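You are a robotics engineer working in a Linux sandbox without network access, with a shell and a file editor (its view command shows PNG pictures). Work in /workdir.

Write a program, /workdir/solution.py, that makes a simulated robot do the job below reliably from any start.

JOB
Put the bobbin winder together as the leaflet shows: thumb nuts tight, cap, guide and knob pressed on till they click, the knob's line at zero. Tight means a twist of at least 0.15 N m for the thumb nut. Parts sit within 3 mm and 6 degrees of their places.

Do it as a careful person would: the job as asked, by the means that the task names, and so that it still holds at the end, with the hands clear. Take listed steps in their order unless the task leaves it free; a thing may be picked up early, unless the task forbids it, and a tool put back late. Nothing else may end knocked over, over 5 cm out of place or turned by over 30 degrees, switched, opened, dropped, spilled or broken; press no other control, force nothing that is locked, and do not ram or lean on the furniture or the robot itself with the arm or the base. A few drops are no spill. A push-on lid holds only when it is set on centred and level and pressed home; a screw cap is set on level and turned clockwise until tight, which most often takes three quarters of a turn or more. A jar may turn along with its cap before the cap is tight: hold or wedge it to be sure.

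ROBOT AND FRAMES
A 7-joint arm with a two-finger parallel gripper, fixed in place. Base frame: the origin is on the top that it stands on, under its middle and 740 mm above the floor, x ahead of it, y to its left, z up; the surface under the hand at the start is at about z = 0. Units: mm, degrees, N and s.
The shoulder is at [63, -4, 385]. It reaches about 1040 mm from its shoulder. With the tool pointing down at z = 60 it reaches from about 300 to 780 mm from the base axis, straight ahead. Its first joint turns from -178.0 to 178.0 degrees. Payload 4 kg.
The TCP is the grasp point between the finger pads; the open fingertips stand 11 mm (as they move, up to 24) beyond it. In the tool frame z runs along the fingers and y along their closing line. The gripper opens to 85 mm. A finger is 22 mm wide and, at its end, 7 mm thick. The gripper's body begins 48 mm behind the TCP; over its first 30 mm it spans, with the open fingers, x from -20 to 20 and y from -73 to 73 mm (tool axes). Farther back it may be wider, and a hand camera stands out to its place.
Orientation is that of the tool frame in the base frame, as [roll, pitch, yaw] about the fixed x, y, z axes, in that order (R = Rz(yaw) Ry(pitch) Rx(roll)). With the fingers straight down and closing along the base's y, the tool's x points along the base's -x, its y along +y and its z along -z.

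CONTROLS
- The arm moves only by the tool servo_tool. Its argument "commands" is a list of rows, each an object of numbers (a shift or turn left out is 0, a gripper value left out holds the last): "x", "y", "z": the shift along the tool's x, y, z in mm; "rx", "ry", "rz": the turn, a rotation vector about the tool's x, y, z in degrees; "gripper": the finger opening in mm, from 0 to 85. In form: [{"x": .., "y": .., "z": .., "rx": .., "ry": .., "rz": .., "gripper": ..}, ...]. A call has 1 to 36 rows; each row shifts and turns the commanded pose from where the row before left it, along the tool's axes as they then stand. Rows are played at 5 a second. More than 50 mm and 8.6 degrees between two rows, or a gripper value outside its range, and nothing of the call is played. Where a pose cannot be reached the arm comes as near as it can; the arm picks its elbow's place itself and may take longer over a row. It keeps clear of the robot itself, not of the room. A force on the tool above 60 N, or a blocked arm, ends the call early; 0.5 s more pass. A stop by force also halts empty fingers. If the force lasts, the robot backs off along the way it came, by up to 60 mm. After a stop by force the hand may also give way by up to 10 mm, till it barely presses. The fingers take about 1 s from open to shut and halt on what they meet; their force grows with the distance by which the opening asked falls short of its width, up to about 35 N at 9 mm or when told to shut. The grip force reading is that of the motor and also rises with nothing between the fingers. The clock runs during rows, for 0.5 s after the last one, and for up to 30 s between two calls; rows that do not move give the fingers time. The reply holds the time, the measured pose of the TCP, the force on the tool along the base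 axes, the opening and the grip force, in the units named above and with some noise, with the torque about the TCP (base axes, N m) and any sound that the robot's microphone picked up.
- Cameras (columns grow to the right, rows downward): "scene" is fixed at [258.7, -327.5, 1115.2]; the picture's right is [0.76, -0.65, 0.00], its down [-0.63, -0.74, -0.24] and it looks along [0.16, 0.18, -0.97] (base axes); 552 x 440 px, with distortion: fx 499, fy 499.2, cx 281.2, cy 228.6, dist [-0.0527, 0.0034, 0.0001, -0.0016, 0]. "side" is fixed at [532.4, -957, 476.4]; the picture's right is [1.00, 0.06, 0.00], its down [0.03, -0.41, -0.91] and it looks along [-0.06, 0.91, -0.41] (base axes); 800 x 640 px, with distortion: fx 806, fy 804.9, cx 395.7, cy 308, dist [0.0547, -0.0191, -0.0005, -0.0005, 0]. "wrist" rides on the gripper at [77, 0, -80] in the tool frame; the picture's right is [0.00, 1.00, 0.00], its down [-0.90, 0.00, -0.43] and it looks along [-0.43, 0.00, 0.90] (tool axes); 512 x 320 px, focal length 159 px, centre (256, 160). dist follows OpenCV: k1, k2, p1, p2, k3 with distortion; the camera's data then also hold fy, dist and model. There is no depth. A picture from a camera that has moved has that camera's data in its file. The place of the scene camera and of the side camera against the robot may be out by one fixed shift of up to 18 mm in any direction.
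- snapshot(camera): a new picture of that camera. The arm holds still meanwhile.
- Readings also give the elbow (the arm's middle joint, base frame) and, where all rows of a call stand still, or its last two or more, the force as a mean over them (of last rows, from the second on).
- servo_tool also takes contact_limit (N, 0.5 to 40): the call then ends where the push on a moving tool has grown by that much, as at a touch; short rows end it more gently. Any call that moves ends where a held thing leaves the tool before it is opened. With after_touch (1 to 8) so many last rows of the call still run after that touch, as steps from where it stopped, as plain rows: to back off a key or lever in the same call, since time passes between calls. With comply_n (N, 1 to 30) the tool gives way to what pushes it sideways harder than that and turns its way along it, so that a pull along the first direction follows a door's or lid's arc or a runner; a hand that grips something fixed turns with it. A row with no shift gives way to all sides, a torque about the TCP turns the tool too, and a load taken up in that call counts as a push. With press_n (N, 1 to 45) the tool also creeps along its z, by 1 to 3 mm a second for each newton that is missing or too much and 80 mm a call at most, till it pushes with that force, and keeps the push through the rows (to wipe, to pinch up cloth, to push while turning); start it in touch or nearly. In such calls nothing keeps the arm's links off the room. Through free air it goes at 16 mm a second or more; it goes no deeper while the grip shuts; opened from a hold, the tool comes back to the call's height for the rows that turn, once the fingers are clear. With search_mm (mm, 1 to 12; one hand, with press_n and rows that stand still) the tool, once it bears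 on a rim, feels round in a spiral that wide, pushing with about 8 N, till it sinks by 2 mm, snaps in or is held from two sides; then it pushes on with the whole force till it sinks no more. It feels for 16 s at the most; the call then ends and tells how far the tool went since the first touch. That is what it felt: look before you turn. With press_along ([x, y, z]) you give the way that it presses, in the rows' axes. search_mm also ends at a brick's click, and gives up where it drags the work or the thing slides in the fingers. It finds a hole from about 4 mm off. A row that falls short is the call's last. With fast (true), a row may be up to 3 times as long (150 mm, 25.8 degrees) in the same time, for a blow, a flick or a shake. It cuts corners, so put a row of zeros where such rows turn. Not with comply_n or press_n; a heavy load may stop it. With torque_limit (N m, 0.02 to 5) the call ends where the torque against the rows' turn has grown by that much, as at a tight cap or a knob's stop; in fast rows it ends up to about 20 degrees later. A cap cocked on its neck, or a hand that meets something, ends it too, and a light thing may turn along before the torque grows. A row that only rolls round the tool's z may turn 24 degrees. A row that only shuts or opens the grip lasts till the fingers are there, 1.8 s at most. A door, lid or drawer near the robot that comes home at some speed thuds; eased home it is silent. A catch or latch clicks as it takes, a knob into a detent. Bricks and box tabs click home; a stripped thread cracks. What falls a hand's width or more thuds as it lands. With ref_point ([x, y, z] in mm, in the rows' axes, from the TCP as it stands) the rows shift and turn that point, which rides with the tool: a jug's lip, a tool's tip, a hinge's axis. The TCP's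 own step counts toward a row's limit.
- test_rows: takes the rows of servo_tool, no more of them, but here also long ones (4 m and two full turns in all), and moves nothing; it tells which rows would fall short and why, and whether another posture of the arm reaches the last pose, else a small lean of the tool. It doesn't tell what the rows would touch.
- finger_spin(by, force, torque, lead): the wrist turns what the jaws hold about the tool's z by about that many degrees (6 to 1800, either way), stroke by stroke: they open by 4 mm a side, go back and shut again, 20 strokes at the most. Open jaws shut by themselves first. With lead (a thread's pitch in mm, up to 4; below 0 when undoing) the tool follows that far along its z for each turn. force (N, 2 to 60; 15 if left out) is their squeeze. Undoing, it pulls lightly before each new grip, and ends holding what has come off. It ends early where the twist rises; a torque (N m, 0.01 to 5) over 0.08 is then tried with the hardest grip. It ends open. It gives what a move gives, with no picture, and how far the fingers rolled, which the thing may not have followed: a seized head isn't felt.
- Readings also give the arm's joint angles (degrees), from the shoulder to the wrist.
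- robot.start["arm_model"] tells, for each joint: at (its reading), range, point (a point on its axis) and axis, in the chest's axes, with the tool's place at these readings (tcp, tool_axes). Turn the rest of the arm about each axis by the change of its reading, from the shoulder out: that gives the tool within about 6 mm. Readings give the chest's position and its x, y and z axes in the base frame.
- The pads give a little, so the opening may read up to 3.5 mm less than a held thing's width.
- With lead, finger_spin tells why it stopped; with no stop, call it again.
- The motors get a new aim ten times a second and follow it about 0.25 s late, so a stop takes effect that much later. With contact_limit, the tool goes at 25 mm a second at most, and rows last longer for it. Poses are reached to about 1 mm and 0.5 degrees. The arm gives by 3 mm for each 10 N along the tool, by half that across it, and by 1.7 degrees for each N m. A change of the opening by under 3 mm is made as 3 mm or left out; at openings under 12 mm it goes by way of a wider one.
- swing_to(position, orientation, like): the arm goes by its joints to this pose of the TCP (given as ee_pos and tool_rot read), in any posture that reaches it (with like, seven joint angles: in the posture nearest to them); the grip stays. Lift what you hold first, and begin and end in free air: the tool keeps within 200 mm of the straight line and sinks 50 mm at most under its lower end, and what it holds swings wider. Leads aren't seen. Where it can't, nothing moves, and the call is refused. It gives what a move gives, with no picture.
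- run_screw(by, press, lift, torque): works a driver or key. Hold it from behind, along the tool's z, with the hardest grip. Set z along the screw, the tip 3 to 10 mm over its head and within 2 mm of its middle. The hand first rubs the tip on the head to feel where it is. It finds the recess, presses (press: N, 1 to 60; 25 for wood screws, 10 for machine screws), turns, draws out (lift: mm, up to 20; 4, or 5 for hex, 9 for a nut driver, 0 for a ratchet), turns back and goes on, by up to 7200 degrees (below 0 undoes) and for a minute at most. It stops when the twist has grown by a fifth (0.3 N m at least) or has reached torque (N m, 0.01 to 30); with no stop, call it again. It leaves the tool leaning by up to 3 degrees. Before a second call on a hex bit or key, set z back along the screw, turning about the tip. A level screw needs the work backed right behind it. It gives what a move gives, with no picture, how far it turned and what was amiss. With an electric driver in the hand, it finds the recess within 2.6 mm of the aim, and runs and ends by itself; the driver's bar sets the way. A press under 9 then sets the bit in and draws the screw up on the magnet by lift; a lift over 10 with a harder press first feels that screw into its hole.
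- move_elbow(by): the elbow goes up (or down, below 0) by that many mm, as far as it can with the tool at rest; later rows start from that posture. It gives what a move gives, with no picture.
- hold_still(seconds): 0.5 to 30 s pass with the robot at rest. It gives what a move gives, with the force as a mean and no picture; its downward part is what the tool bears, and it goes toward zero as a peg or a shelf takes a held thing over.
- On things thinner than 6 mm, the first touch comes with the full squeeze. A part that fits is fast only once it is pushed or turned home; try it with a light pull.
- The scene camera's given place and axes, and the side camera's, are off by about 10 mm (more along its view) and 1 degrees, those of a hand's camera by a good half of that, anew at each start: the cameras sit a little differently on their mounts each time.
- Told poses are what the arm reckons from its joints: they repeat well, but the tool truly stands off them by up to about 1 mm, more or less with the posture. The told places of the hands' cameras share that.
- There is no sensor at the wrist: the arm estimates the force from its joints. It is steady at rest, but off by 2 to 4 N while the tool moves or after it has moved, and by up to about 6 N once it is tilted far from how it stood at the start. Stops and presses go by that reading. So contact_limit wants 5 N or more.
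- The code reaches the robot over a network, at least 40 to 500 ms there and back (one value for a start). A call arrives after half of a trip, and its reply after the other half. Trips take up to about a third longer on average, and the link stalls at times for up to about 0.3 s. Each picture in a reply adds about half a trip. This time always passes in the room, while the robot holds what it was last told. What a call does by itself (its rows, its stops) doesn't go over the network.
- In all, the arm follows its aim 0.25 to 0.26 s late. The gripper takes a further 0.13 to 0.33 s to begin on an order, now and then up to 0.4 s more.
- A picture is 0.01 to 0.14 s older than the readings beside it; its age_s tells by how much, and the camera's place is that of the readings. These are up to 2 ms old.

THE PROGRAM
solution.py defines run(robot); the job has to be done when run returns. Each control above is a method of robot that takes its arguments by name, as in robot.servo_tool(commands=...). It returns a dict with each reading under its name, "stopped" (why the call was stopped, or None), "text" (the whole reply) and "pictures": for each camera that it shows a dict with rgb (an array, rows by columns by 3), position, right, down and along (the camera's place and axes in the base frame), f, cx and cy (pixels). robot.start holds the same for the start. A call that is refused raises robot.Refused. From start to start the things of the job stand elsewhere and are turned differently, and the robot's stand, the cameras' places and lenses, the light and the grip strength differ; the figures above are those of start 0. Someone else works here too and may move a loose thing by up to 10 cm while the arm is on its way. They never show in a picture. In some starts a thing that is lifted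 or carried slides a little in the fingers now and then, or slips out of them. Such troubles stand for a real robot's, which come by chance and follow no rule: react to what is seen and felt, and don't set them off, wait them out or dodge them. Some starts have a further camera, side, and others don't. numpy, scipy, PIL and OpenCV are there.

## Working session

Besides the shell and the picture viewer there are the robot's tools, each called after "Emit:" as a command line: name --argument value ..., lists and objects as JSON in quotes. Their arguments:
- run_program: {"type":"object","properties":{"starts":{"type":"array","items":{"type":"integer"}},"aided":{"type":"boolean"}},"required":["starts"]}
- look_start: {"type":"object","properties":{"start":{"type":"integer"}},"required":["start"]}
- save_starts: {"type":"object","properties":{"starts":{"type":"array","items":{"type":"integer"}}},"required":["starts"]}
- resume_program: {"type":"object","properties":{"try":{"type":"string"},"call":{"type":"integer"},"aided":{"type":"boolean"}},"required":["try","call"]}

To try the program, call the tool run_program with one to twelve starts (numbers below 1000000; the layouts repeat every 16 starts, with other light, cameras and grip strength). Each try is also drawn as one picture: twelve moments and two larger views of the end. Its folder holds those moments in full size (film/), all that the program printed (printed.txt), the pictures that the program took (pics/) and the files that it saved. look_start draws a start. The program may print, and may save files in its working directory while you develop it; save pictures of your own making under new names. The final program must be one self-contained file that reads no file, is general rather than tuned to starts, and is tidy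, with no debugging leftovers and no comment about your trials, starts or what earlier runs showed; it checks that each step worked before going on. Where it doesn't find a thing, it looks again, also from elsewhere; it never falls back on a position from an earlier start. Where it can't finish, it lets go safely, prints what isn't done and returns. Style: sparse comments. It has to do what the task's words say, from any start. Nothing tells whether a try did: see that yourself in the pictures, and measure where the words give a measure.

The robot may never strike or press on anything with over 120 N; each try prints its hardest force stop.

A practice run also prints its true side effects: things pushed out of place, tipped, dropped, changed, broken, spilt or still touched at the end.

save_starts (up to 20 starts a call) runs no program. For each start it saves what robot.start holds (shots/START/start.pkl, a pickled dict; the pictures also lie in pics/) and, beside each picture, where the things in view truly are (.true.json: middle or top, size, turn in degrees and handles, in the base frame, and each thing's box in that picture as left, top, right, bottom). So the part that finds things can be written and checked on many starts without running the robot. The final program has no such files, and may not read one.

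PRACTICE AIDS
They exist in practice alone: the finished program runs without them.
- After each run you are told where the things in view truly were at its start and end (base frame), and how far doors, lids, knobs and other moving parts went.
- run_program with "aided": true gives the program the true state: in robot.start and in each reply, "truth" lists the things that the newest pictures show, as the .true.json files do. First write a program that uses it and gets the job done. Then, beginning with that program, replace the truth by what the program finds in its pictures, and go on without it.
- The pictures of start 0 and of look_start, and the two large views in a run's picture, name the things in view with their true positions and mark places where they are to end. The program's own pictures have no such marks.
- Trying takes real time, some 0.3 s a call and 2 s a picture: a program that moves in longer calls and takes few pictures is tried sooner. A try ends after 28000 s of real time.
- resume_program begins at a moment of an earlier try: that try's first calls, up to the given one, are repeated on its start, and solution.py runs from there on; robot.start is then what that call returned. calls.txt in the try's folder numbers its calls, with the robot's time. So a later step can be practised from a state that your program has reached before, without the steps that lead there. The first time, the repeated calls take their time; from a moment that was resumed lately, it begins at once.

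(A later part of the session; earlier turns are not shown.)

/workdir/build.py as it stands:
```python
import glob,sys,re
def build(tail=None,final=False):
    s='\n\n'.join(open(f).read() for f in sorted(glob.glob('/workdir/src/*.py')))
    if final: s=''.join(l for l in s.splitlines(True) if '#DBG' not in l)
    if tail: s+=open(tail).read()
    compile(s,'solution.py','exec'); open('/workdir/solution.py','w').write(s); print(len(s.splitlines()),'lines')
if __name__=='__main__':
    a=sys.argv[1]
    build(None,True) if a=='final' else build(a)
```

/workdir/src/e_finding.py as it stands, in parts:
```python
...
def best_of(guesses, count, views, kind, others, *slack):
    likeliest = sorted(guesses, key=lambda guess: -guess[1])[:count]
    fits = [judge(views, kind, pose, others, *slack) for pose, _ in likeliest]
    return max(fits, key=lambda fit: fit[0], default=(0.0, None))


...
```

```bash
cd /workdir && sed -n 1560,2020p solution.py
```

```text
        shares = [None] * len(wanted)
        for row, column in zip(*linear_sum_assignment(merits, maximize=True)):
            if merits[row, column]:
                shares[row] = self.parts[column]
                shares[row].kind = wanted[row]
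        return shares

    def candidates(self):
        """The parts that suit the next step; one that is on its pin rules the others out."""
        parts = [part for part in self.share_out() if part and part.kind is self.steps[0].kind]
        return [part for part in parts if part.on == 'pin'] or sorted(parts, key=lambda part: part.misses)

    def tick_off(self):
        """Counts the next step as done if its part was last seen home on its pin."""
        part = next((part for part in self.parts if part.on == 'pin'), None)
        if part is None or part.stirred or not self.is_home(part.pose):
            return False
        seat = self.steps.pop(0).seat
        self.parts.remove(part)
        self.mounted.append((part.kind, seat @ frame(yaw=heading((inv(self.housing @ seat) @ part.pose)[:, 0]))))
        self.fast, self.retakes = False, 0
        return True


# ---------------------------------------------------------------- looking round

class Scout:
    """Moves the camera about to fill in the bench."""

    def __init__(self, hand, bench):
        self.hand, self.bench = hand, bench
        self.home = hand.footprint()
        self.rounds, self.dead_ends, self.mirages = 0, [], collections.deque(maxlen=6)

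    def space(self, without=None, floor=0.0):
        bench = self.bench
        things = bench.things(without)
        # A part that is lost may have fallen on to its pin.
        if bench.surveyed and not bench.candidates():
            things.append((bench.steps[0].kind.shape, bench.housing @ bench.steps[0].seat))
        return Space(self.hand.arm, things, hull(np.vstack([bench.outline, self.home])), floor)

    def visit(self, pose, joints, space):
        """A view from this pose, or None if there is no free way to it."""
        points = self.hand.arm.forward(joints[None])[1][0]
        if min(space.room(pose, self.hand.gap), space.arm_room(pose, points)) < 12:
            return None
        try:
            self.hand.travel(pose, joints, space, berths=(28, 14))
        except NoWay:
            return None
        return self.hand.look()

    def stations(self, height, spacing):
        """Reachable poses that turn the camera to the ground; they differ from round to round."""
        poses, phase = [], 0.37 * self.rounds % 1
        self.rounds += 1
        for radius in np.arange(130 + phase * spacing, 850, spacing):
            for bearing in np.arange(phase, 2 * np.pi * radius / spacing) * np.degrees(spacing / radius):
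                position = self.hand.arm.foot + turn([0, 0, bearing]) @ [radius, 0, height]
                poses += [frame(position, pointing_down(bearing + yaw, tilt))
                          for yaw, tilt in ((0, 28), (0, 45), (80, 22), (-80, 22), (0, -10))]
        joints, costs = self.hand.arm.postures(poses)
        return [(pose, q) for pose, q, cost in zip(poses, joints, costs) if cost < 3]

    def sweep(self, floor, margin, least):
        """Yields views from above the floor, till the bench and a margin round it have been seen."""
        cells = level_grid(1500, 40) + self.hand.arm.foot
        unseen, stations = np.ones(len(cells), bool), self.stations(floor + 45, 0.3 * floor + 70)
        for _ in range(20):
            space, fixtures = self.space(floor=floor), self.bench.fixtures()
            wanted = np.nonzero(unseen & (inside(self.bench.outline, cells) > -margin))[0]

            def covered(view, screens):
                near = wanted[norm((cells[wanted] - view.eye)[:, :2], axis=1) < 1.2 * view.eye[2]]
                return near[view.shows(cells[near], screens, 12)]

            def worth(station, screens):
                count = len(covered(self.hand.view.moved(station[0]), screens))
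                return count / (1 + abs(station[1] - self.hand.joints).max() / 200) * (count >= least)

            ranked = sorted((s for s in stations if space.room(s[0], self.hand.gap) > 12), key=lambda s: -worth(s, ()))
            scored = [(worth(station, fixtures), station) for station in ranked[:40]]
            views = (self.visit(*station, space) for score, station in sorted(scored, key=lambda s: -s[0]) if score)
            view = next(filter(None, views), None)
            if view is None:
                return
            unseen[covered(view, fixtures)] = False
            yield view

    def views_of(self, point, distance, floor, count, tilts=(5, 22, 42), slant=0.0):
        """Views of a point from well spread sides and tilts; slant favours those that look most from the side."""
        poses, fixtures = [], self.bench.fixtures()
        for yaw, tilt in itertools.product(range(0, 360, 20), tilts):
            pose = frame(rotation=pointing_down(yaw, tilt))
            pose = shifted(pose, point - apply(self.hand.view.moved(pose).pose, [0, -0.1 * distance, distance]))
            if self.hand.view.moved(pose).shows(point[None], fixtures, shrink=4)[0]:
                poses.append(pose)
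        postures = self.hand.arm.postures(poses) if poses else ([], [])
        options = [(pose, q) for pose, q, cost in zip(poses, *postures) if cost < 4]
        space, views = self.space(floor=floor), []

        def novelty(option):
            turns = [norm(turn_of(inv(view.tool) @ option[0])) for view in views]
            return min(turns + [62]) - 0.12 * abs(option[1] - self.hand.joints).max() - slant * option[0][2, 0]

        while options and len(views) < count:
            options.sort(key=novelty)
            views += filter(None, [self.visit(*options.pop(), space)])
        if not views and max(tilts) < 45:
            return self.views_of(point, distance + 70, floor, count, (45, 60, 75), slant)
        return views or [self.hand.look()]

    def close_views(self, part, count):
        """Views that tell how high a part is and which way up."""
        return self.views_of(part.centre, 150 + part.kind.shape.radius, 15, count, (-28, -12, 5, 22, 38), 45)

    def survey(self):
        """Finds the fixtures from on high, then the camera's place on the hand, then the loose parts."""
        hand, bench = self.hand, self.bench
        views = [hand.view]
        bench.widen(views)
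        hand.glide(shifted(hand.tool, max(0, 350 - hand.tool[2, 3]) * UP))
        for _ in range(3):
            for view in self.sweep(300, 120, 25):
                views.append(view)
                bench.widen([view])
            if bench.find_fixtures(views):
                break
        else:
            raise Trouble('the housing, the leaflet or the rack was not found')
        for distance in (210, 260, 310):
            close = self.views_of(apply(bench.housing, DECK * UP), distance, 120, 7)
            found = calibrate(close, bench.housing, hand.mount)
            if found:
                break
        else:
            raise Trouble('the housing could not be measured')
        hand.mount, bench.housing = found
        for view in views:
            view.pose = view.told @ hand.mount
        bench.outline = None
        bench.widen(views + close)
        bench.refit_fixtures(views + close)
        low = list(self.sweep(110, -10, 4))
        bench.refit_fixtures(low + close)
        bench.scan(low + close)

    def search(self, near=None, repeat=0):
        """Looks for the parts that are missing, first where one was lost; each repeat begins elsewhere."""
        bench = self.bench
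        looks = list(np.roll([self.search_bench, self.search_housing, self.search_rack], -repeat))
        if near is not None:
            tops = (self.search_housing, HOUSING, bench.housing), (self.search_rack, RACK, bench.rack)
            first = [look for look, shape, pose in tops if inside(hull(apply(pose, shape.corners)[:, :2]), near) > -80]
            looks.sort(key=lambda look: look not in first)
            looks.insert(0, lambda: bench.scan(self.views_of(near, 265, 105, 2)))
        for look in looks:
            if bench.missing():
                look()

    def search_bench(self):
        for view in itertools.chain(self.sweep(110, 0, 4), self.sweep(180, 0, 4)):
            self.bench.scan([view])
            if not self.bench.missing():
                return

    def comb(self, views, spots):
        """Seeks the missing parts on a fixture's top, where they do not stand out by their colour."""
        bench = self.bench
        for kind in bench.missing():
            fits = sorted((seek(views, kind, spot, 25, bench.things()) for spot in spots), key=lambda fit: -fit[0])
            hints = (Part({kind: fit}) for fit in fits if fit[0] > 0.28)
            fresh = (part for part in hints if all(norm(part.centre - place) > 10 for place in self.mirages))
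            for part in itertools.islice(fresh, 2):
                self.mirages.append(part.centre)
                bench.parts.append(part)
                bench.settle(part, self.close_views(part, 3), 0.45)
                if part in bench.parts:
                    self.mirages.clear()
                    break

    def look_over_housing(self):
        views = self.views_of(apply(self.bench.housing, DECK * UP), 230, 130, 4)
        self.bench.track_housing(views)
        return views

    def search_housing(self):
        bench, step, views = self.bench, self.bench.steps[0], self.look_over_housing()
        bench.scan(views)
        if step.kind in bench.missing():
            part = Part({step.kind: (0, bench.housing @ step.seat)}, 'pin')
            part.options[step.kind] = bench.on_pin(part, self.close_views(part, 2))
            bench.parts += [part] * bool(part.score > 0.45)
        spots = [(x, y, DECK) for x in np.linspace(-108, 108, 7) for y in (-52, -17, 17, 52)] + [(100, 22, BLOCK)]
        self.comb(views, apply(bench.housing, spots))

    def search_rack(self):
        bench = self.bench
        views = self.views_of(apply(bench.rack, [115, 0, RACK_TOP]), 250, 105, 3)
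        bench.scan(views)
        for part in bench.rack_parts():
            if part.kind in bench.missing() and all(norm(part.centre - other.centre) > 15 for other in bench.parts):
                part.stirred, part.misses = True, 2
                bench.parts.append(part)
                bench.review(part, views)
        self.comb(views, apply(bench.rack, [(x, y, RACK_TOP) for x in np.linspace(20, 236, 7) for y in (-15, 15)]))


# ---------------------------------------------------------------- planning grasps

BACK_OFF, HOVER = 75.0, 25.0


def backed(tool, distance):
    return tool @ frame([0, 0, -distance])


def tip_corners(rotation, gap):
    """The corners of a fingertip about the TCP, the lower one first."""
    corners = np.array([[-11, 0, fingertip(gap)], [11, 0, fingertip(gap)]]) @ rotation.T
    return corners[np.argsort(corners[:, 2].round(6), kind='stable')]


def level_grasp(width, height, tilt):
    """The tool's pose, camera toward +x, with its fingertips down to the origin of a thing that rises so high."""
    rotation = pointing_down(0, tilt)
    slant, rise = np.radians(max(abs(tilt), 0.01)), 0.75 * min(height, 16) if height > 3 else 0.5
    ahead = min(rise / np.tan(slant), 22 / np.cos(slant) - rise * np.tan(slant))
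    offset = (ahead - rise * np.tan(slant)) / 2 * (1 if tilt >= 0 else -1)
    return frame([-offset, 0, 0] - tip_corners(rotation, width)[0], rotation)


def raising_grasp(kind, tilt):
    """The tool's pose about an upright part such that it can also lie on the side away from the fingers."""
    rotation = pointing_down(0, tilt)
    low, high = tip_corners(rotation, kind.width)
    reach = min(kind.width / 2 - 1.5, 8) * np.sign(tilt)
    return frame([reach - high[0], 0, max(kind.tips, 1.5) - low[2]], rotation)


class Move:
    """A pose of the tool at a part, with the ways there and back and what it all costs."""

    def __init__(self, tool, pose, width, cost=0.0, play=15):
        self.tool, self.hold, self.width, self.cost = tool, inv(tool) @ pose, width, cost
        self.opening = min(width + play, 85)
        self.there = self.back = self.joints = self.stance = None
        self.checked = False

    @property
    def pose(self):
        return self.tool @ self.hold

    def carried(self, motion):
        """The same move at a part that has undergone this motion."""
        move = copy.copy(self)
        move.tool = motion @ self.tool
        move.there, move.back = (([motion @ pose for pose in way[0]], *way[1:]) for way in (self.there, self.back))
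        return move


class Planner:
    """Finds ways to take a part and to set it down. With fine, it tries more and accepts less room."""

    def __init__(self, scout, part, fine=False):
        self.scout, self.arm, self.part, self.kind, self.fine = scout, scout.hand.arm, part, part.kind, fine
        self.with_part, self.without_part = scout.space(), scout.space(part)

    def carrying_picks(self, tilts, leans=(0,), shifts=(0,)):
        """Grasps with the closing line about level; leans tip that line and shifts go across it."""
        kind, pose = self.kind, self.part.pose
        corners = apply(pose, kind.body)
        floor, height = corners[:, 2].min(), np.ptp(corners[:, 2])
        foot = np.r_[apply(pose, kind.shape.middle)[:2], floor]
        standing = abs(pose[2, 2]) > 0.98
        tips = max(kind.tips, 0.4) if self.part.on == 'nothing' else kind.tips
        tips = tips if standing else max(1.5, height / 2 - 8)
        all_round = standing and not kind.square
        first = heading(pose[:, 0 if standing else 2])
        moves = []
        for side in first + np.arange(0, 360, (5 if self.fine else 15) if all_round else 90):
            place = frame(foot, yaw=side)
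            width = kind.width if all_round else np.ptp(corners @ place[:3, 1])
            if not kind.square and abs(place[:3, 1] @ pose[:3, 2]) < 0.1:
                width = kind.width
            held = pose @ frame(yaw=(side - first) * np.sign(pose[2, 2])) if all_round and not kind.period else pose
            for tilt, lean, shift in itertools.product(tilts, (0,) if all_round else leans, shifts):
                play = 25 if height > 60 else 9 if lean or self.fine or self.part.flat else 15
                deepest = max(tips - 1, 0.4) + ((width + play) / 2 + 7) * abs(np.sin(np.radians(lean)))
                if width > 70 or lean and deepest > height / 2 - 1:
                    continue
                grasp = (frame([shift, 0, deepest if lean else tips], turn([lean, 0, 0]))
                         @ level_grasp(width, height - tips, tilt))
                cost = 0.012 * abs(tilt) + 0.008 * max(-tilt, 0) + 0.1 * abs(lean) + abs(shift) / kind.shape.radius
                cost += (abs(width - kind.width) > 4) + self.part.flat * 0.15 * min(abs(tilt - 35), abs(tilt + 35) + 10)
                moves.append(Move(place @ grasp, held, width, cost, play))
        return self.with_ways(moves)

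    def turning_picks(self):
        """Grasps after which a quarter turn about the closing line brings the part nearer to upright."""
        kind, picks = self.kind, []
        shifts = (0, -4, 4, -8, 8) if kind.name == 'bar' else (0,)
        for pick in self.carrying_picks((-40, -35, 45, 50, 55), shifts=shifts):
            pick.stance = turn(-90 * np.sign(pick.tool[2, 0]) * pick.tool[:3, 1]) @ pick.pose[:3, :3]
            before, after = (abs(r[2, 2]) if kind.flips else r[2, 2] for r in (pick.pose, pick.stance))
            if after > before + 0.5 and apply(kind.resting(pick.stance), kind.centre)[2] < max(kind.width, kind.height):
                picks.append(pick)
        return picks

    def raising_picks(self):
        """Grasps of a long, lying part that also serve to stand it up."""
        kind, pose, moves = self.kind, self.part.pose, []
        if abs(pose[2, 2]) > 0.7 or kind.height < 1.5 * kind.width:
            return []
        for pose, tilt in itertools.product([pose, kind.flipped(pose)][:1 + kind.flips], (45, -45, 35, -35, 55, -55)):
            turned_pose = pose @ frame(yaw=heading(-pose[2, :2] * np.sign(tilt)))
            moves.append(Move(turned_pose @ raising_grasp(kind, tilt), pose if kind.period else turned_pose,
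                              kind.width, 0.02 * abs(abs(tilt) - 45) + 0.3 * (tilt < 0), 9 if self.fine else 15))
        return self.with_ways(moves)

    def with_ways(self, picks):
        lift = 5 if self.part.on != 'rack' else 32 if self.kind.name == 'mast' else 10
        for pick in picks:
            lifted = shifted(pick.tool, lift * UP)
            pick.there = [backed(pick.tool, BACK_OFF), pick.tool], pick.opening, self.with_part
            pick.back = [pick.tool, lifted, backed(lifted, BACK_OFF)], pick.width, self.without_part
        return self.reachable(picks)

    def places(self, hold, width, poses, rise):
        """Ways to lower the part, so held, from this far above any of the poses."""
        moves = []
        for pose in poses:
            tool = pose @ inv(hold)
            lowest = tool[2, 3] + tip_corners(tool[:3, :3], width)[0, 2]
            above = max(0, apply(pose, self.kind.shape.corners)[:, 2].min() + 0.4 - lowest) * UP
            move = Move(shifted(tool, above), shifted(pose, above), width, play=11)
            move.there = [shifted(tool, rise * UP), move.tool], width, self.without_part
            move.back = [move.tool, backed(move.tool, BACK_OFF)], move.opening, self.without_part
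            moves.append(move)
        return self.reachable(moves)

    def reachable(self, moves):
        """The moves that the arm can make from end to end, cheapest first."""
        if not moves:
            return []
        joints, costs = self.arm.postures([move.tool for move in moves])
        for ends in ([move.back[0][-1] for move in moves], [move.there[0][0] for move in moves]):
            found, spare = self.arm.solve(np.array(ends), joints)
            costs[(spare < 1) | (abs(found - joints).max(1) > 50)] = np.inf
        for move, start, cost in zip(moves, found, costs):
            gaps = [apart(move.tool, pose) for pose in self.scout.dead_ends]
            move.joints = start
            move.cost += cost + sum(3 * np.exp(-angle / 25) for distance, angle in gaps if distance < 50)
        return sorted((move for move in moves if np.isfinite(move.cost)), key=lambda move: move.cost)

    def cheapest(self, moves):
        """The cheapest move once tight clearance is charged for; None if none is free."""
        while moves:
            move = min(moves, key=lambda move: move.cost)
            if move.checked:
                return move if np.isfinite(move.cost) else None
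            move.cost, move.checked = move.cost + self.tightness(move), True
        return None

    def tightness(self, move):
        room, least = np.inf, -3.5 if self.fine else 0.0
        for poses, gap, space in (move.there, move.back):
            room = min(room, space.room_along(poses, gap, least))
            if room < least:
                return np.inf
        start, space = move.there[0][0], self.without_part
        joint_points = self.arm.forward(move.joints[None])[1][0]
        wide = min(space.arm_room(start, joint_points), space.room(start, move.there[1]) + 5)
        return np.inf if wide < 0 else max(0, 1 - room / 4) ** 2 + max(0, 1 - wide / 30)

    def fitting(self, step, hold, width):
        """The best way to fit the part, so held, or None."""
        seat = self.scout.bench.housing @ step.seat
        poses = [seat @ frame(yaw=yaw) for yaw in range(0, 360, self.kind.period or 15)]
        return self.cheapest(self.places(hold, width, poses, step.entry - step.height + HOVER))

    def direct_pick(self, step):
        """The best pick that also serves to fit the part, or None."""
        # Tilted far back, the camera no longer sees the line on the knob in the fingers.
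        tilts = [tilt for tilt in self.tilts() if tilt >= -20 or self.fine or not self.kind.lined]
        picks = self.carrying_picks(tilts) if self.part.pose[2, 2] > 0.7 else self.raising_picks()
        groups = {}
        for pick in picks:
            groups.setdefault((pick.hold.round(1) + 0.0).tobytes(), []).append(pick)
        best, least = None, np.inf
        for moves in groups.values():
            pick = self.cheapest(moves) if moves[0].cost < least else None
            place = pick and pick.cost < least and self.fitting(step, pick.hold, pick.width)
            if place and pick.cost + place.cost < least:
                best, least = pick, pick.cost + place.cost
        return best

    def tilts(self):
        return range(-42, 64, 5) if self.fine else range(-40, 61, 5 if self.part.flat else 10)

    def spinning_pick(self):
        """A grasp of a nut on its thread, as nearly along it as the arm can."""
        kind, head = self.kind, apply(self.part.pose, [0, 0, 9])
        for slant in range(0, 13, 2):
            tools = [backed(frame(head, pointing_down(yaw, tilt)), fingertip(kind.width) - 6)
                     for yaw in range(0, 360, 15) for tilt in {slant, -slant}]
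            pick = self.cheapest(self.with_ways([Move(tool, self.part.pose, kind.width) for tool in tools]))
            if pick:
                return pick
        return None

    def drag(self):
        """A way to draw the part into the open with the shut fingers on its top, or None."""
        part, moves = self.part, []
        top = np.r_[part.centre[:2], 2 * part.centre[2] - apply(part.pose, self.kind.body)[:, 2].min()]
        way = self.scout.bench.open_side(part, self.arm.foot)
        for yaw, tilt, lean in itertools.product(range(0, 360, 20), (0, 20, -20, 40), (0, 20, -20)):
            rotation = pointing_down(yaw, tilt) @ turn([lean, 0, 0])
            tip = rotation @ [11 * np.sign(-tilt), 7 * np.sign(lean), fingertip(0)]
            move = Move(frame(top - tip, rotation), part.pose, 0, 0.02 * (abs(tilt) + abs(lean)), 0)
            end = shifted(move.tool, way)
            move.there = [backed(move.tool, BACK_OFF), move.tool], 0, self.without_part
            move.back = [move.tool, end, backed(end, BACK_OFF)], 0, self.without_part
            moves.append(move)
        return self.cheapest(self.reachable(moves))

    def pick(self, step):
        """The best pick; if it has a stance, the part is first to be set down in that."""
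        kind, pose = self.kind, self.part.pose
        if self.part.on == 'pin':
            return self.spinning_pick() if step.fit == 'screw' else self.cheapest(self.carrying_picks(self.tilts()))
        pick, slender = self.direct_pick(step), kind.height > 4 * kind.width
        if pick is None and pose[2, 2] < 0.7 and not slender:
            pick = self.staged(self.raising_picks(), np.eye(3)) or self.staged(self.turning_picks())
        # A short grasp reaches farther under the stand's plate.
        shifts = (0, -0.45 * min(kind.height, 16))[:1 + self.fine]
        if slender and pose[2, 2] < 0.7:
            shifts = (0, -30, 30, -55, 55)
        return pick or self.staged(self.carrying_picks(self.tilts(), range(-24, 25, 8), shifts), pose[:3, :3])

    def staged(self, picks, stance=None):
        """The cheapest of the picks after which the part can be set down, or None."""
        for pick in itertools.islice(self.free_ones(picks), 8):
            pick.stance = pick.stance if stance is None else stance
            if any(next(moves, None) for moves in self.stagings(pick.hold, pick.width, pick.stance, 2)):
                return pick
        return None

    def free_ones(self, moves):
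        while move := self.cheapest(moves):
            moves.remove(move)
            yield move

    def stagings(self, hold, width, stance, count):
        """For each of so many clear spots, the ways to set the part down there."""
        for spot in self.scout.bench.free_spots(self.arm.foot, self.part.centre, self.part)[:count]:
            poses = [self.kind.resting(turn([0, 0, yaw]) @ stance, spot) for yaw in range(0, 360, 20)]
            yield self.free_ones(self.places(hold, width, poses, 45))

    def staging(self, step, hold, width, stance):
```

```bash
cd /workdir && sed -n 2020,2454p solution.py
```

```text
    def staging(self, step, hold, width, stance):
        """A way to set the part down where it can well be taken again, or None."""
        fallback, later = None, copy.copy(self)
        later.with_part = self.without_part
        for moves in self.stagings(hold, width, stance, 6):
            for move in itertools.islice(moves, None if self.kind.square or stance[2, 2] < 0.7 else 1):
                fallback = fallback or move
                spot = apply(move.pose, self.kind.centre) * [1, 1, 0]
                later.part = Part({self.kind: (1, self.kind.resting(move.pose[:3, :3], spot))})
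                if later.direct_pick(step) or (stance[2, 2] < 0.7 and not later.raising_picks()
                                               and later.staged(later.turning_picks())):
                    return move
        return fallback


# ---------------------------------------------------------------- the work

SQUASH = 8.0
TRIES = 30


class Grasp:
    """A part between the fingers; hold is its pose in the tool's frame."""

    def __init__(self, hand, part, hold, width):
        self.hand, self.part, self.kind, self.width = hand, part, part.kind, width
        self.shape = part.kind.shape
        if part.kind.soft and width > 0.8 * part.kind.width:
            self.shape, hold = SQUEEZED_PAD, hold @ frame(yaw=heading(hold[1]) - 90)
        self.hold = self.taken = hold

    @property
    def pose(self):
        return self.hand.tool @ self.hold

    def has_gone(self, stopped):
        if self.kind.soft:
            return self.hand.reply['gripper_force'] < 0.6
        return 'left the tool' in str(stopped) or self.hand.gap < 0.5 * self.width

    def measure(self, view, others=()):
        """Finds how the part now sits: as it was taken, unless its outline is no longer there.

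        One picture tells little about distance, so a part that has slid is sought along gravity.
        """
        kind, shape, tool = self.kind, self.shape, view.tool
        before = tool @ self.taken
        sight = apply(before, kind.centre) - view.eye
        across = np.cross(tool[:3, 1], sight) / norm(sight)
        down = np.cross(tool[:3, 1], np.cross(tool[:3, 1], UP))
        slide = down / norm(down) if abs(down @ across) > 0.3 else across
        pivot = np.clip(apply(inv(self.taken), [0, 0, fingertip(self.width) - 4]), *kind.core_range)

        def fitted(pose, way, swing):
            axes = np.c_[way, tool[:3, 1], np.cross(way, tool[:3, 1])]
            pose = refine([view], shape, pose, (0.7, 0.5, 0.1, 0.2, swing, 0.3), axes=axes, pivot=pivot)[0]
            return pose, outer_agreement(view, shape, pose)

        pose, quality = fitted(before, across, 0.3)
        hinge = frame(apply(before, pivot), tool[:3, :3])
        shifts = np.arange(-12, 14.1, 0.7)[:, None] * slide
        swung = [best_shift([view], shape, hinge @ frame(rotation=turn([0, angle, 0])) @ inv(hinge) @ before, shifts)
                 for angle in range(-32, 33, 4)]
        fits = [fitted(guess, slide, 2) for guess, _ in sorted(swung, key=lambda guess: -guess[1])[:4]]
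        fits.append(fitted(best_shift([view], shape, before, shifts)[0], slide, 0.3))
        slid, better = max(fits, key=lambda fit: fit[1] - 0.015 * min(apart(before, fit[0])[1], 10))
        if quality < 0.5 and better > 0.6 and better > quality + 0.2:
            pose, quality, self.taken = slid, better, inv(tool) @ slid
        if kind.lined:
            spin = frame(yaw=heading((inv(pose) @ by_its_line([view], pose, others))[:, 0]))
            pose, self.taken = pose @ spin, self.taken @ spin
        self.hold = inv(tool) @ pose
        if kind.soft and quality * colour_match(view, kind, pose) < 0.1:
            raise Lost('the part is no longer seen between the fingers')
        return quality


class Job:
    """Takes the parts one by one and fits them."""

    def __init__(self, robot):
        self.hand, self.bench = Hand(robot), Bench()
        self.scout = Scout(self.hand, self.bench)
        self.grasp, self.way_out, self.opening = None, [], 85.0

    def go(self, move):
        """Swings to where a move begins."""
        load = self.grasp and (self.grasp.kind.shape, self.grasp.hold)
        try:
            self.hand.travel(move.there[0][0], move.joints, self.scout.space(), load)
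        except NoWay:
            self.scout.dead_ends.append(move.tool)
            raise

    def withdraw(self):
        way, self.way_out = self.way_out, []
        if way:
            self.hand.glide(*between(self.hand.aim, way[0], 10, np.inf)[:2], *way)

    def plan(self, part, method, *arguments):
        plans = (method(Planner(self.scout, part, fine), *arguments) for fine in (False, True))
        return next(filter(None, plans), None)

    def reach_for(self, step):
        """Brings the open hand over a part for this step; returns the part and how to take it."""
        hand, bench = self.hand, self.bench
        for attempt in range(6):
            if not bench.candidates():
                raise Trouble('it is not where it was seen')
            plans = ((part, self.plan(part, Planner.pick, step)) for part in bench.candidates())
            part, pick = next((plan for plan in plans if plan[1]), (bench.candidates()[0], None))
            planned = part.pose
            if pick is None and attempt and part.on == 'nothing' and not part.stirred:
                self.draw_out(part)
            if part.on == 'pin' and (pick is None or part.stirred):
                part.stirred = True
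                break
            if pick is None or part.stirred:
                views = self.scout.close_views(part, 3)
                (bench.settle if part.on == 'nothing' else bench.review)(part, views)
                bench.scan(views)
                continue
            hand.grip(pick.opening)
            self.go(pick)
            views = [hand.look()]
            bench.review(part, views)
            bench.scan(views)
            if part in bench.candidates() and not part.stirred:
                if np.less(apart(planned, part.pose, part.kind.centre), (8, 12)).all():
                    return part, pick.carried(part.pose @ inv(planned))
            else:
                self.scout.dead_ends.append(pick.tool)
        raise Trouble('there is no way to take it')

    def draw_out(self, part):
        """Drags a part away from what keeps the fingers from it."""
        hand, move = self.hand, self.plan(part, Planner.drag)
        if move is None:
            return
        hand.grip(0)
        self.go(move)
        start, end, clear = move.back[0]
        self.way_out, self.opening, part.stirred = [move.there[0][0]], 0, True
        hand.glide(backed(start, 8), step=5, contact_limit=8)
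        if apart(hand.tool, start)[0] < 10:
            hand.glide(start, step=1.5, contact_limit=6)
            hand.press_down(7, 0.6)
            rows = rows_through([start, *between(start, end, 3, 6)])
            hand.call('servo_tool', commands=rows, press_n=7, press_along=(-start[2, :3]).tolist())
            part.put(shifted(part.pose, 0.8 * (end - start)[:3, 3]), 'nothing')
            self.way_out = [shifted(hand.tool, 8 * UP), clear]
        self.withdraw()
        hand.grip(60)

    def take(self, part, pick):
        hand, kind, planned = self.hand, part.kind, part.pose
        self.way_out, self.opening = [pick.there[0][0]], pick.opening
        part.misses, part.stirred = part.misses + 1, part.on == 'pin'
        self.scout.dead_ends.append(pick.tool)
        views = [hand.view]
        if hand.glide(backed(pick.tool, BACK_OFF - 10), backed(pick.tool, 4), step=5, contact_limit=8):
            raise Trouble('the fingers met something')
        views.append(hand.look())
        others, slack = self.bench.things(part), (2, 2, 0.6, 0, 0, 4 * (part.on != 'rack'))
        score, pose = refit(views, kind, planned, others, 4 if part.on == 'nothing' else 0, slack)
        near = refine(views[1:], kind.shape, pose, (0.3, 0.3, 0, 0, 0, 0), others)[1]
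        in_sight = outlines(views[1:], kind.shape, pose, others)
        if in_sight and near < 0.3 and (part.misses < 3 or Part(part.options).kind is not kind):
            part.stirred = part.on != 'rack'
            raise Trouble('the part has moved')
        if not kind.flips and part.on == 'nothing' and part.misses < 3:
            part.stirred = refit(views, kind, kind.flipped(pose), others, 6, slack)[0] > score + 0.08
            if part.stirred:
                raise Trouble('the part lies the other way round')
        pick = pick.carried(pose @ inv(planned))
        hand.glide(pick.tool, step=1.5, contact_limit=8)
        # The fingers ride over a thin ring that lies flat, unless they are held down.
        if part.flat:
            hand.press_down(12, 1.6)
            hand.grip(pick.width - 5)
        hand.grip(pick.width - SQUASH if kind.soft else 0)
        if kind.soft:
            hand.calm_fingers()
        hold = inv(hand.tool) @ pick.pose
        if part.flat:
            hand.glide(shifted(hand.tool, 0.5 * max(hand.reply['contact_force'][2], 0) * UP), step=2)
        slack = hand.reply['gripper_force'] < 3 and not kind.soft
        if slack or not -3.8 - SQUASH * kind.soft < hand.gap - pick.width < 3:
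            raise Trouble('the part is not between the fingers')
        part.misses, part.stirred = part.misses - 1, False
        part.put(pick.pose, 'hand')
        self.grasp = Grasp(hand, part, shifted(hold, [0, -apply(hold, kind.shape.middle)[1], 0]), pick.width)
        hand.holding, self.way_out = self.grasp, pick.back[0][1:]

    def lift(self, socket):
        """Lifts the held part clear; socket is its pose in the rack, if it stands deep in that."""
        hand, grasp, start = self.hand, self.grasp, self.hand.tool
        if hand.glide(self.way_out[0], step=4, contact_limit=15):
            raise Trouble('the part does not come away')
        held = [(grasp.shape, grasp.pose)]
        if socket is not None and self.bench.rack_has_followed([hand.look()], grasp.pose @ inv(socket), held):
            hand.glide(start, step=2, contact_limit=8)
            self.let_go(socket, 'rack')
            raise Trouble('the rack came up with the part')
        self.withdraw()

    def let_go(self, pose, on):
        hand = self.hand
        self.grasp.part.put(pose, on)
        self.grasp, self.way_out = None, [backed(hand.tool, BACK_OFF)]
        hand.grip(self.opening)
        self.withdraw()

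    def set_down(self, step, stance):
        hand, grasp = self.hand, self.grasp
        place = self.plan(grasp.part, Planner.staging, step, grasp.hold, grasp.width, stance)
        if place is None:
            raise Trouble('there is no place to set it down')
        self.go(place)
        grasp.measure(hand.look())
        self.opening = place.opening
        hand.glide(shifted(place.pose, 8 * UP) @ inv(grasp.hold), step=5, contact_limit=8)
        hand.glide(shifted(place.pose, -2 * UP) @ inv(grasp.hold), step=1, contact_limit=6)
        grasp.part.stirred = stance[2, 2] < 0.7 or lean_of(grasp.part.pose) > 10
        self.let_go(grasp.kind.resting(place.pose[:3, :3], apply(grasp.pose, grasp.kind.centre) * [1, 1, 0]), 'nothing')

    def sight(self, step):
        """Measures the held part and its seat in one picture; returns the pose of the seat."""
        view, grasp, bench = self.hand.look(), self.grasp, self.bench
        grasp.measure(view, bench.fixtures())
        held = [(grasp.kind.shape, grasp.pose)]
        bench.track_housing([view], held)
        return bench.housing @ step.seat

    def hover(self, step):
        """Brings the held part over its pin; returns the move that fits it."""
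        grasp = self.grasp
        for _ in range(4):
            hold, housing = grasp.hold, self.bench.housing
            place = self.plan(grasp.part, Planner.fitting, step, hold, grasp.width)
            if place is None:
                break
            try:
                self.go(place)
            except NoWay:
                continue
            self.sight(step)
            changes = np.array([apart(hold, grasp.hold), apart(housing, self.bench.housing)])
            if (changes < [4, 5]).all():
                return place
        raise Trouble('the part cannot be fitted as it is held')

    def height(self):
        """How high the foot of the held part is over that of the housing."""
        return self.grasp.pose[2, 3] - self.bench.housing[2, 3]

    def offset(self, step):
        """How far the foot of the held part is beside the step's pin."""
        return norm((inv(self.bench.housing @ step.seat) @ self.grasp.pose)[:2, 3])

    def in_line(self, step, pose, height):
        """The pose on the step's pin, at this height, that is turned most like the given one."""
        seat, period = self.bench.housing @ step.seat, step.kind.period
        yaw = heading((inv(seat) @ pose)[:, 0])
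        return seat @ frame((height - step.height) * UP, yaw=round(yaw / period) * period if period else yaw)

    def lower(self, height, step, force):
        return self.hand.glide(shifted(self.hand.aim, (height - self.height()) * UP), step=step, contact_limit=force)

    def thread(self, step):
        """Gets the held part on to its pin, or into its socket; returns how low the fingers may take it."""
        hand, grasp, kind = self.hand, self.grasp, step.kind
        place = self.hover(step)
        lowest = step.height + (inv(self.bench.housing @ step.seat) @ place.pose)[2, 3]
        self.opening = place.opening

        def at(height):
            return self.in_line(step, place.pose, height) @ frame(yaw=twist) @ inv(grasp.hold)

        for twist in np.array([0, 2.5, -2.5, 0, 5, -5]) * kind.square:
            hand.glide(at(step.entry + 9), step=5, contact_limit=8)
            self.sight(step)
            self.way_out = [at(step.entry + HOVER)]
            hand.glide(at(step.entry + 6), at(step.entry + 3), step=3, contact_limit=8)
            hand.glide(at(step.threaded - 1.5), step=1.5, contact_limit=6)
            if kind.soft and self.height() < step.entry - 1.5:
                return lowest
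            if self.height() > max(step.threaded, step.entry - 5) and not kind.soft:
                hand.press_down(8, 1, search_mm=4)
            if self.height() < step.threaded + 0.5 and self.offset(step) < 4.3:
                return lowest
            hand.glide(shifted(hand.tool, (step.entry + 9 - self.height()) * UP), step=4)
        raise Trouble('the part does not go on')

    def seat(self, step, lowest):
        """Takes a threaded part down as far as it goes freely."""
        if step.kind.soft:
            # Squeezed felt binds on the pin; eased, it slides down by itself.
            self.hand.grip(self.grasp.width - SQUASH + 3.2)
            self.lower(max(self.height() - 8, lowest), 2, 8)
            return False
        if self.height() > lowest + 4:
            self.lower(lowest + 3, 4, 10)
        if self.height() > lowest + 5:
            self.hand.press_down(10, 1, search_mm=2)
        if self.height() > lowest:
            self.lower(lowest - 1, 1, 6)
        quality = self.grasp.measure(self.hand.look())
        return step.height - 2.5 < self.height() < lowest + 2.5 and self.offset(step) < 3 and quality > 0.35

    def press_home(self):
        """Presses the held part on till it clicks; returns whether it has."""
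        hand = self.hand
        for force in (20, 30, 40):
            if not hand.clicked and not self.bench.fast:
                hand.press_down(force, 3)
        hand.glide(shifted(hand.tool, 0.08 * max(hand.reply['contact_force'][2], 0) * UP), step=1)
        return hand.clicked or self.bench.fast

    def tighten(self):
        """Spins the held nut down; returns whether it has taken the twist."""
        hand = self.hand
        hand.holding = None
        for _ in range(6):
            stopped = hand.call('finger_spin', by=900, force=15, torque=0.25, lead=1.0)
            if stopped:
                return 'torque asked' in stopped
        return False

    def advance(self, step):
        """Takes the part for this step and brings it one stage on."""
        hand, bench = self.hand, self.bench
        part, pick = self.reach_for(step)
        on_pin, hand.clicked, lowest = part.on == 'pin', False, step.height
        socket = part.pose if part.on == 'rack' and part.kind.square else None
        self.take(part, pick)
        bench.retakes += on_pin
        if not on_pin:
            bench.fast = False
            self.lift(socket)
            self.grasp.measure(hand.look())
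            self.scout.dead_ends.pop()
            if pick.stance is not None:
                return self.set_down(step, pick.stance)
            lowest = self.thread(step)
        elif step.fit != 'screw':
            self.sight(step)
            aligned = self.in_line(step, self.grasp.pose, self.height())
            hand.glide(aligned @ inv(self.grasp.hold), step=1, contact_limit=12)
        if step.fit == 'loose':
            bench.fast = self.seat(step, lowest)
            if not (bench.fast or on_pin or step.kind.soft or step.height - 7 < self.height() < step.entry - 5.5):
                raise Trouble('the part has stayed at the tip of its pin, or has missed it')
        elif step.fit == 'click':
            bench.fast = self.press_home()
        elif on_pin:
            bench.fast = self.tighten()
        else:
            self.lower(step.entry - 8, 1, 6)
        self.let_go(part.pose if step.fit == 'screw' and on_pin else self.grasp.pose, 'pin')
        part.stirred, views = True, [hand.look()]
        bench.track_housing(views)
        bench.inspect(part, views, glance=True)

    def recover(self, trouble):
        """Gets the hand empty and into free air."""
        hand, bench, grasp = self.hand, self.bench, self.grasp
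        if isinstance(trouble, Lost):
            bench.parts.remove(grasp.part)
            self.grasp, below = None, grasp.pose[:3, 3] * [1, 1, 0]
            self.withdraw()
            hand.grip(60)
            hand.wait(2)
            bench.scan([hand.look()])
            self.scout.search(below)
        elif grasp:
            self.withdraw()
            self.set_down(bench.steps[0], np.eye(3) if grasp.pose[2, 2] > 0.7 else grasp.pose[:3, :3])
            grasp.part.stirred = True
        else:
            hand.grip(self.opening)
            self.withdraw()
        if isinstance(trouble, Astray):
            self.scout.look_over_housing()

    def do_next(self):
        bench, trouble, searches = self.bench, None, 0
        for _ in range(TRIES):
            part = next(iter(bench.candidates()), None)
            try:
                if trouble:
                    trouble = self.recover(trouble)
                elif part and part.on == 'pin' and part.stirred:
                    bench.inspect(part, self.scout.close_views(part, 3))
                    if not bench.candidates():
                        self.scout.search(part.centre)
                elif part:
                    self.advance(bench.steps[0])
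                elif (searches := searches + 1) < 6:
                    self.scout.search(repeat=searches - 1)
            except Trouble as error:
                trouble = error
            if not trouble and bench.tick_off():
                return
        raise trouble or Trouble('it does not go home' if bench.candidates() else 'it was not found')

    def assemble(self):
        if not self.bench.surveyed:
            self.scout.survey()
            self.scout.search()
            self.bench.surveyed = True
        while self.bench.steps:
            self.do_next()

    def retire(self):
        """Puts down what may still be held and takes the hand clear."""
        hand = self.hand
        hand.holding = None
        if self.grasp:
            hand.glide(shifted(hand.tool, -self.grasp.pose[2, 3] * UP), step=5, contact_limit=6)
            self.let_go(self.grasp.pose, 'nothing')
        hand.grip(self.opening)
        self.withdraw()
        hand.glide(shifted(hand.tool, 60 * UP), step=10, contact_limit=10)


def run(robot):
    job = Job(robot)
    try:
        job.assemble()
    except Exception as trouble:  # Whatever went wrong, the hand is to end empty and clear.
        print(f'Stopped: {trouble}.')
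    job.retire()
    left = [step.kind.name for step in job.bench.steps]
    print(f'Not done: {", ".join(left)}.' if left else 'The bobbin winder is assembled.')
```

```bash
cd /workdir && cp -r src src_old12 && grep -n -A3 "fit = best_of(guesses, 8" src/e_finding.py && python - <<'E'
import re
p='/workdir/src/e_finding.py'; s=open(p).read()
s2=re.sub(r"    fit = best_of\(guesses, 8, views, kind, others, \(2, 2, 3, 6, 6, 6\)\)\n(.*#DBG.*\n)*    return fit\n","    return best_of(guesses, 8, views, kind, others, (2, 2, 3, 6, 6, 6))\n",s)
assert s2!=s; open(p,'w').write(s2)
E
python build.py final && python - <<'E'
import ast,re,collections
src=open('/workdir/solution.py').read(); t=ast.parse(src)
words=collections.Counter(re.findall(r'[A-Za-z_]\w*',src))
names=set()
for n in ast.walk(t):
    if isinstance(n,(ast.FunctionDef,ast.ClassDef)): names.add(n.name)
    elif isinstance(n,ast.Name) and isinstance(n.ctx,ast.Store): names.add(n.id)
    elif isinstance(n,ast.Attribute) and isinstance(n.ctx,ast.Store): names.add(n.attr)
    elif isinstance(n,ast.alias): names.add(n.asname or n.name)
print('once:',[n for n in names if words[n]<2])
for f in ast.walk(t):
    if isinstance(f,ast.FunctionDef):
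        st={n.id for n in ast.walk(f) if isinstance(n,ast.Name) and isinstance(n.ctx,ast.Store)}|{a.arg for a in f.args.args}
        ld={n.id for n in ast.walk(f) if isinstance(n,ast.Name) and isinstance(n.ctx,ast.Load)}
        u=st-ld-{'_','self'}
        if u: print(f.name,u)
E
cp solution.py final_b.py; md5sum solution.py
```

```text
330:    fit = best_of(guesses, 8, views, kind, others, (2, 2, 3, 6, 6, 6))
331-    print('   leaning', round(float(fit[0]), 2), int(lean_of(fit[1])))  #DBG
332-    return fit
333-
2453 lines
once: []
385037c9c87eb46547ae5a391f57f4e5  solution.py
```

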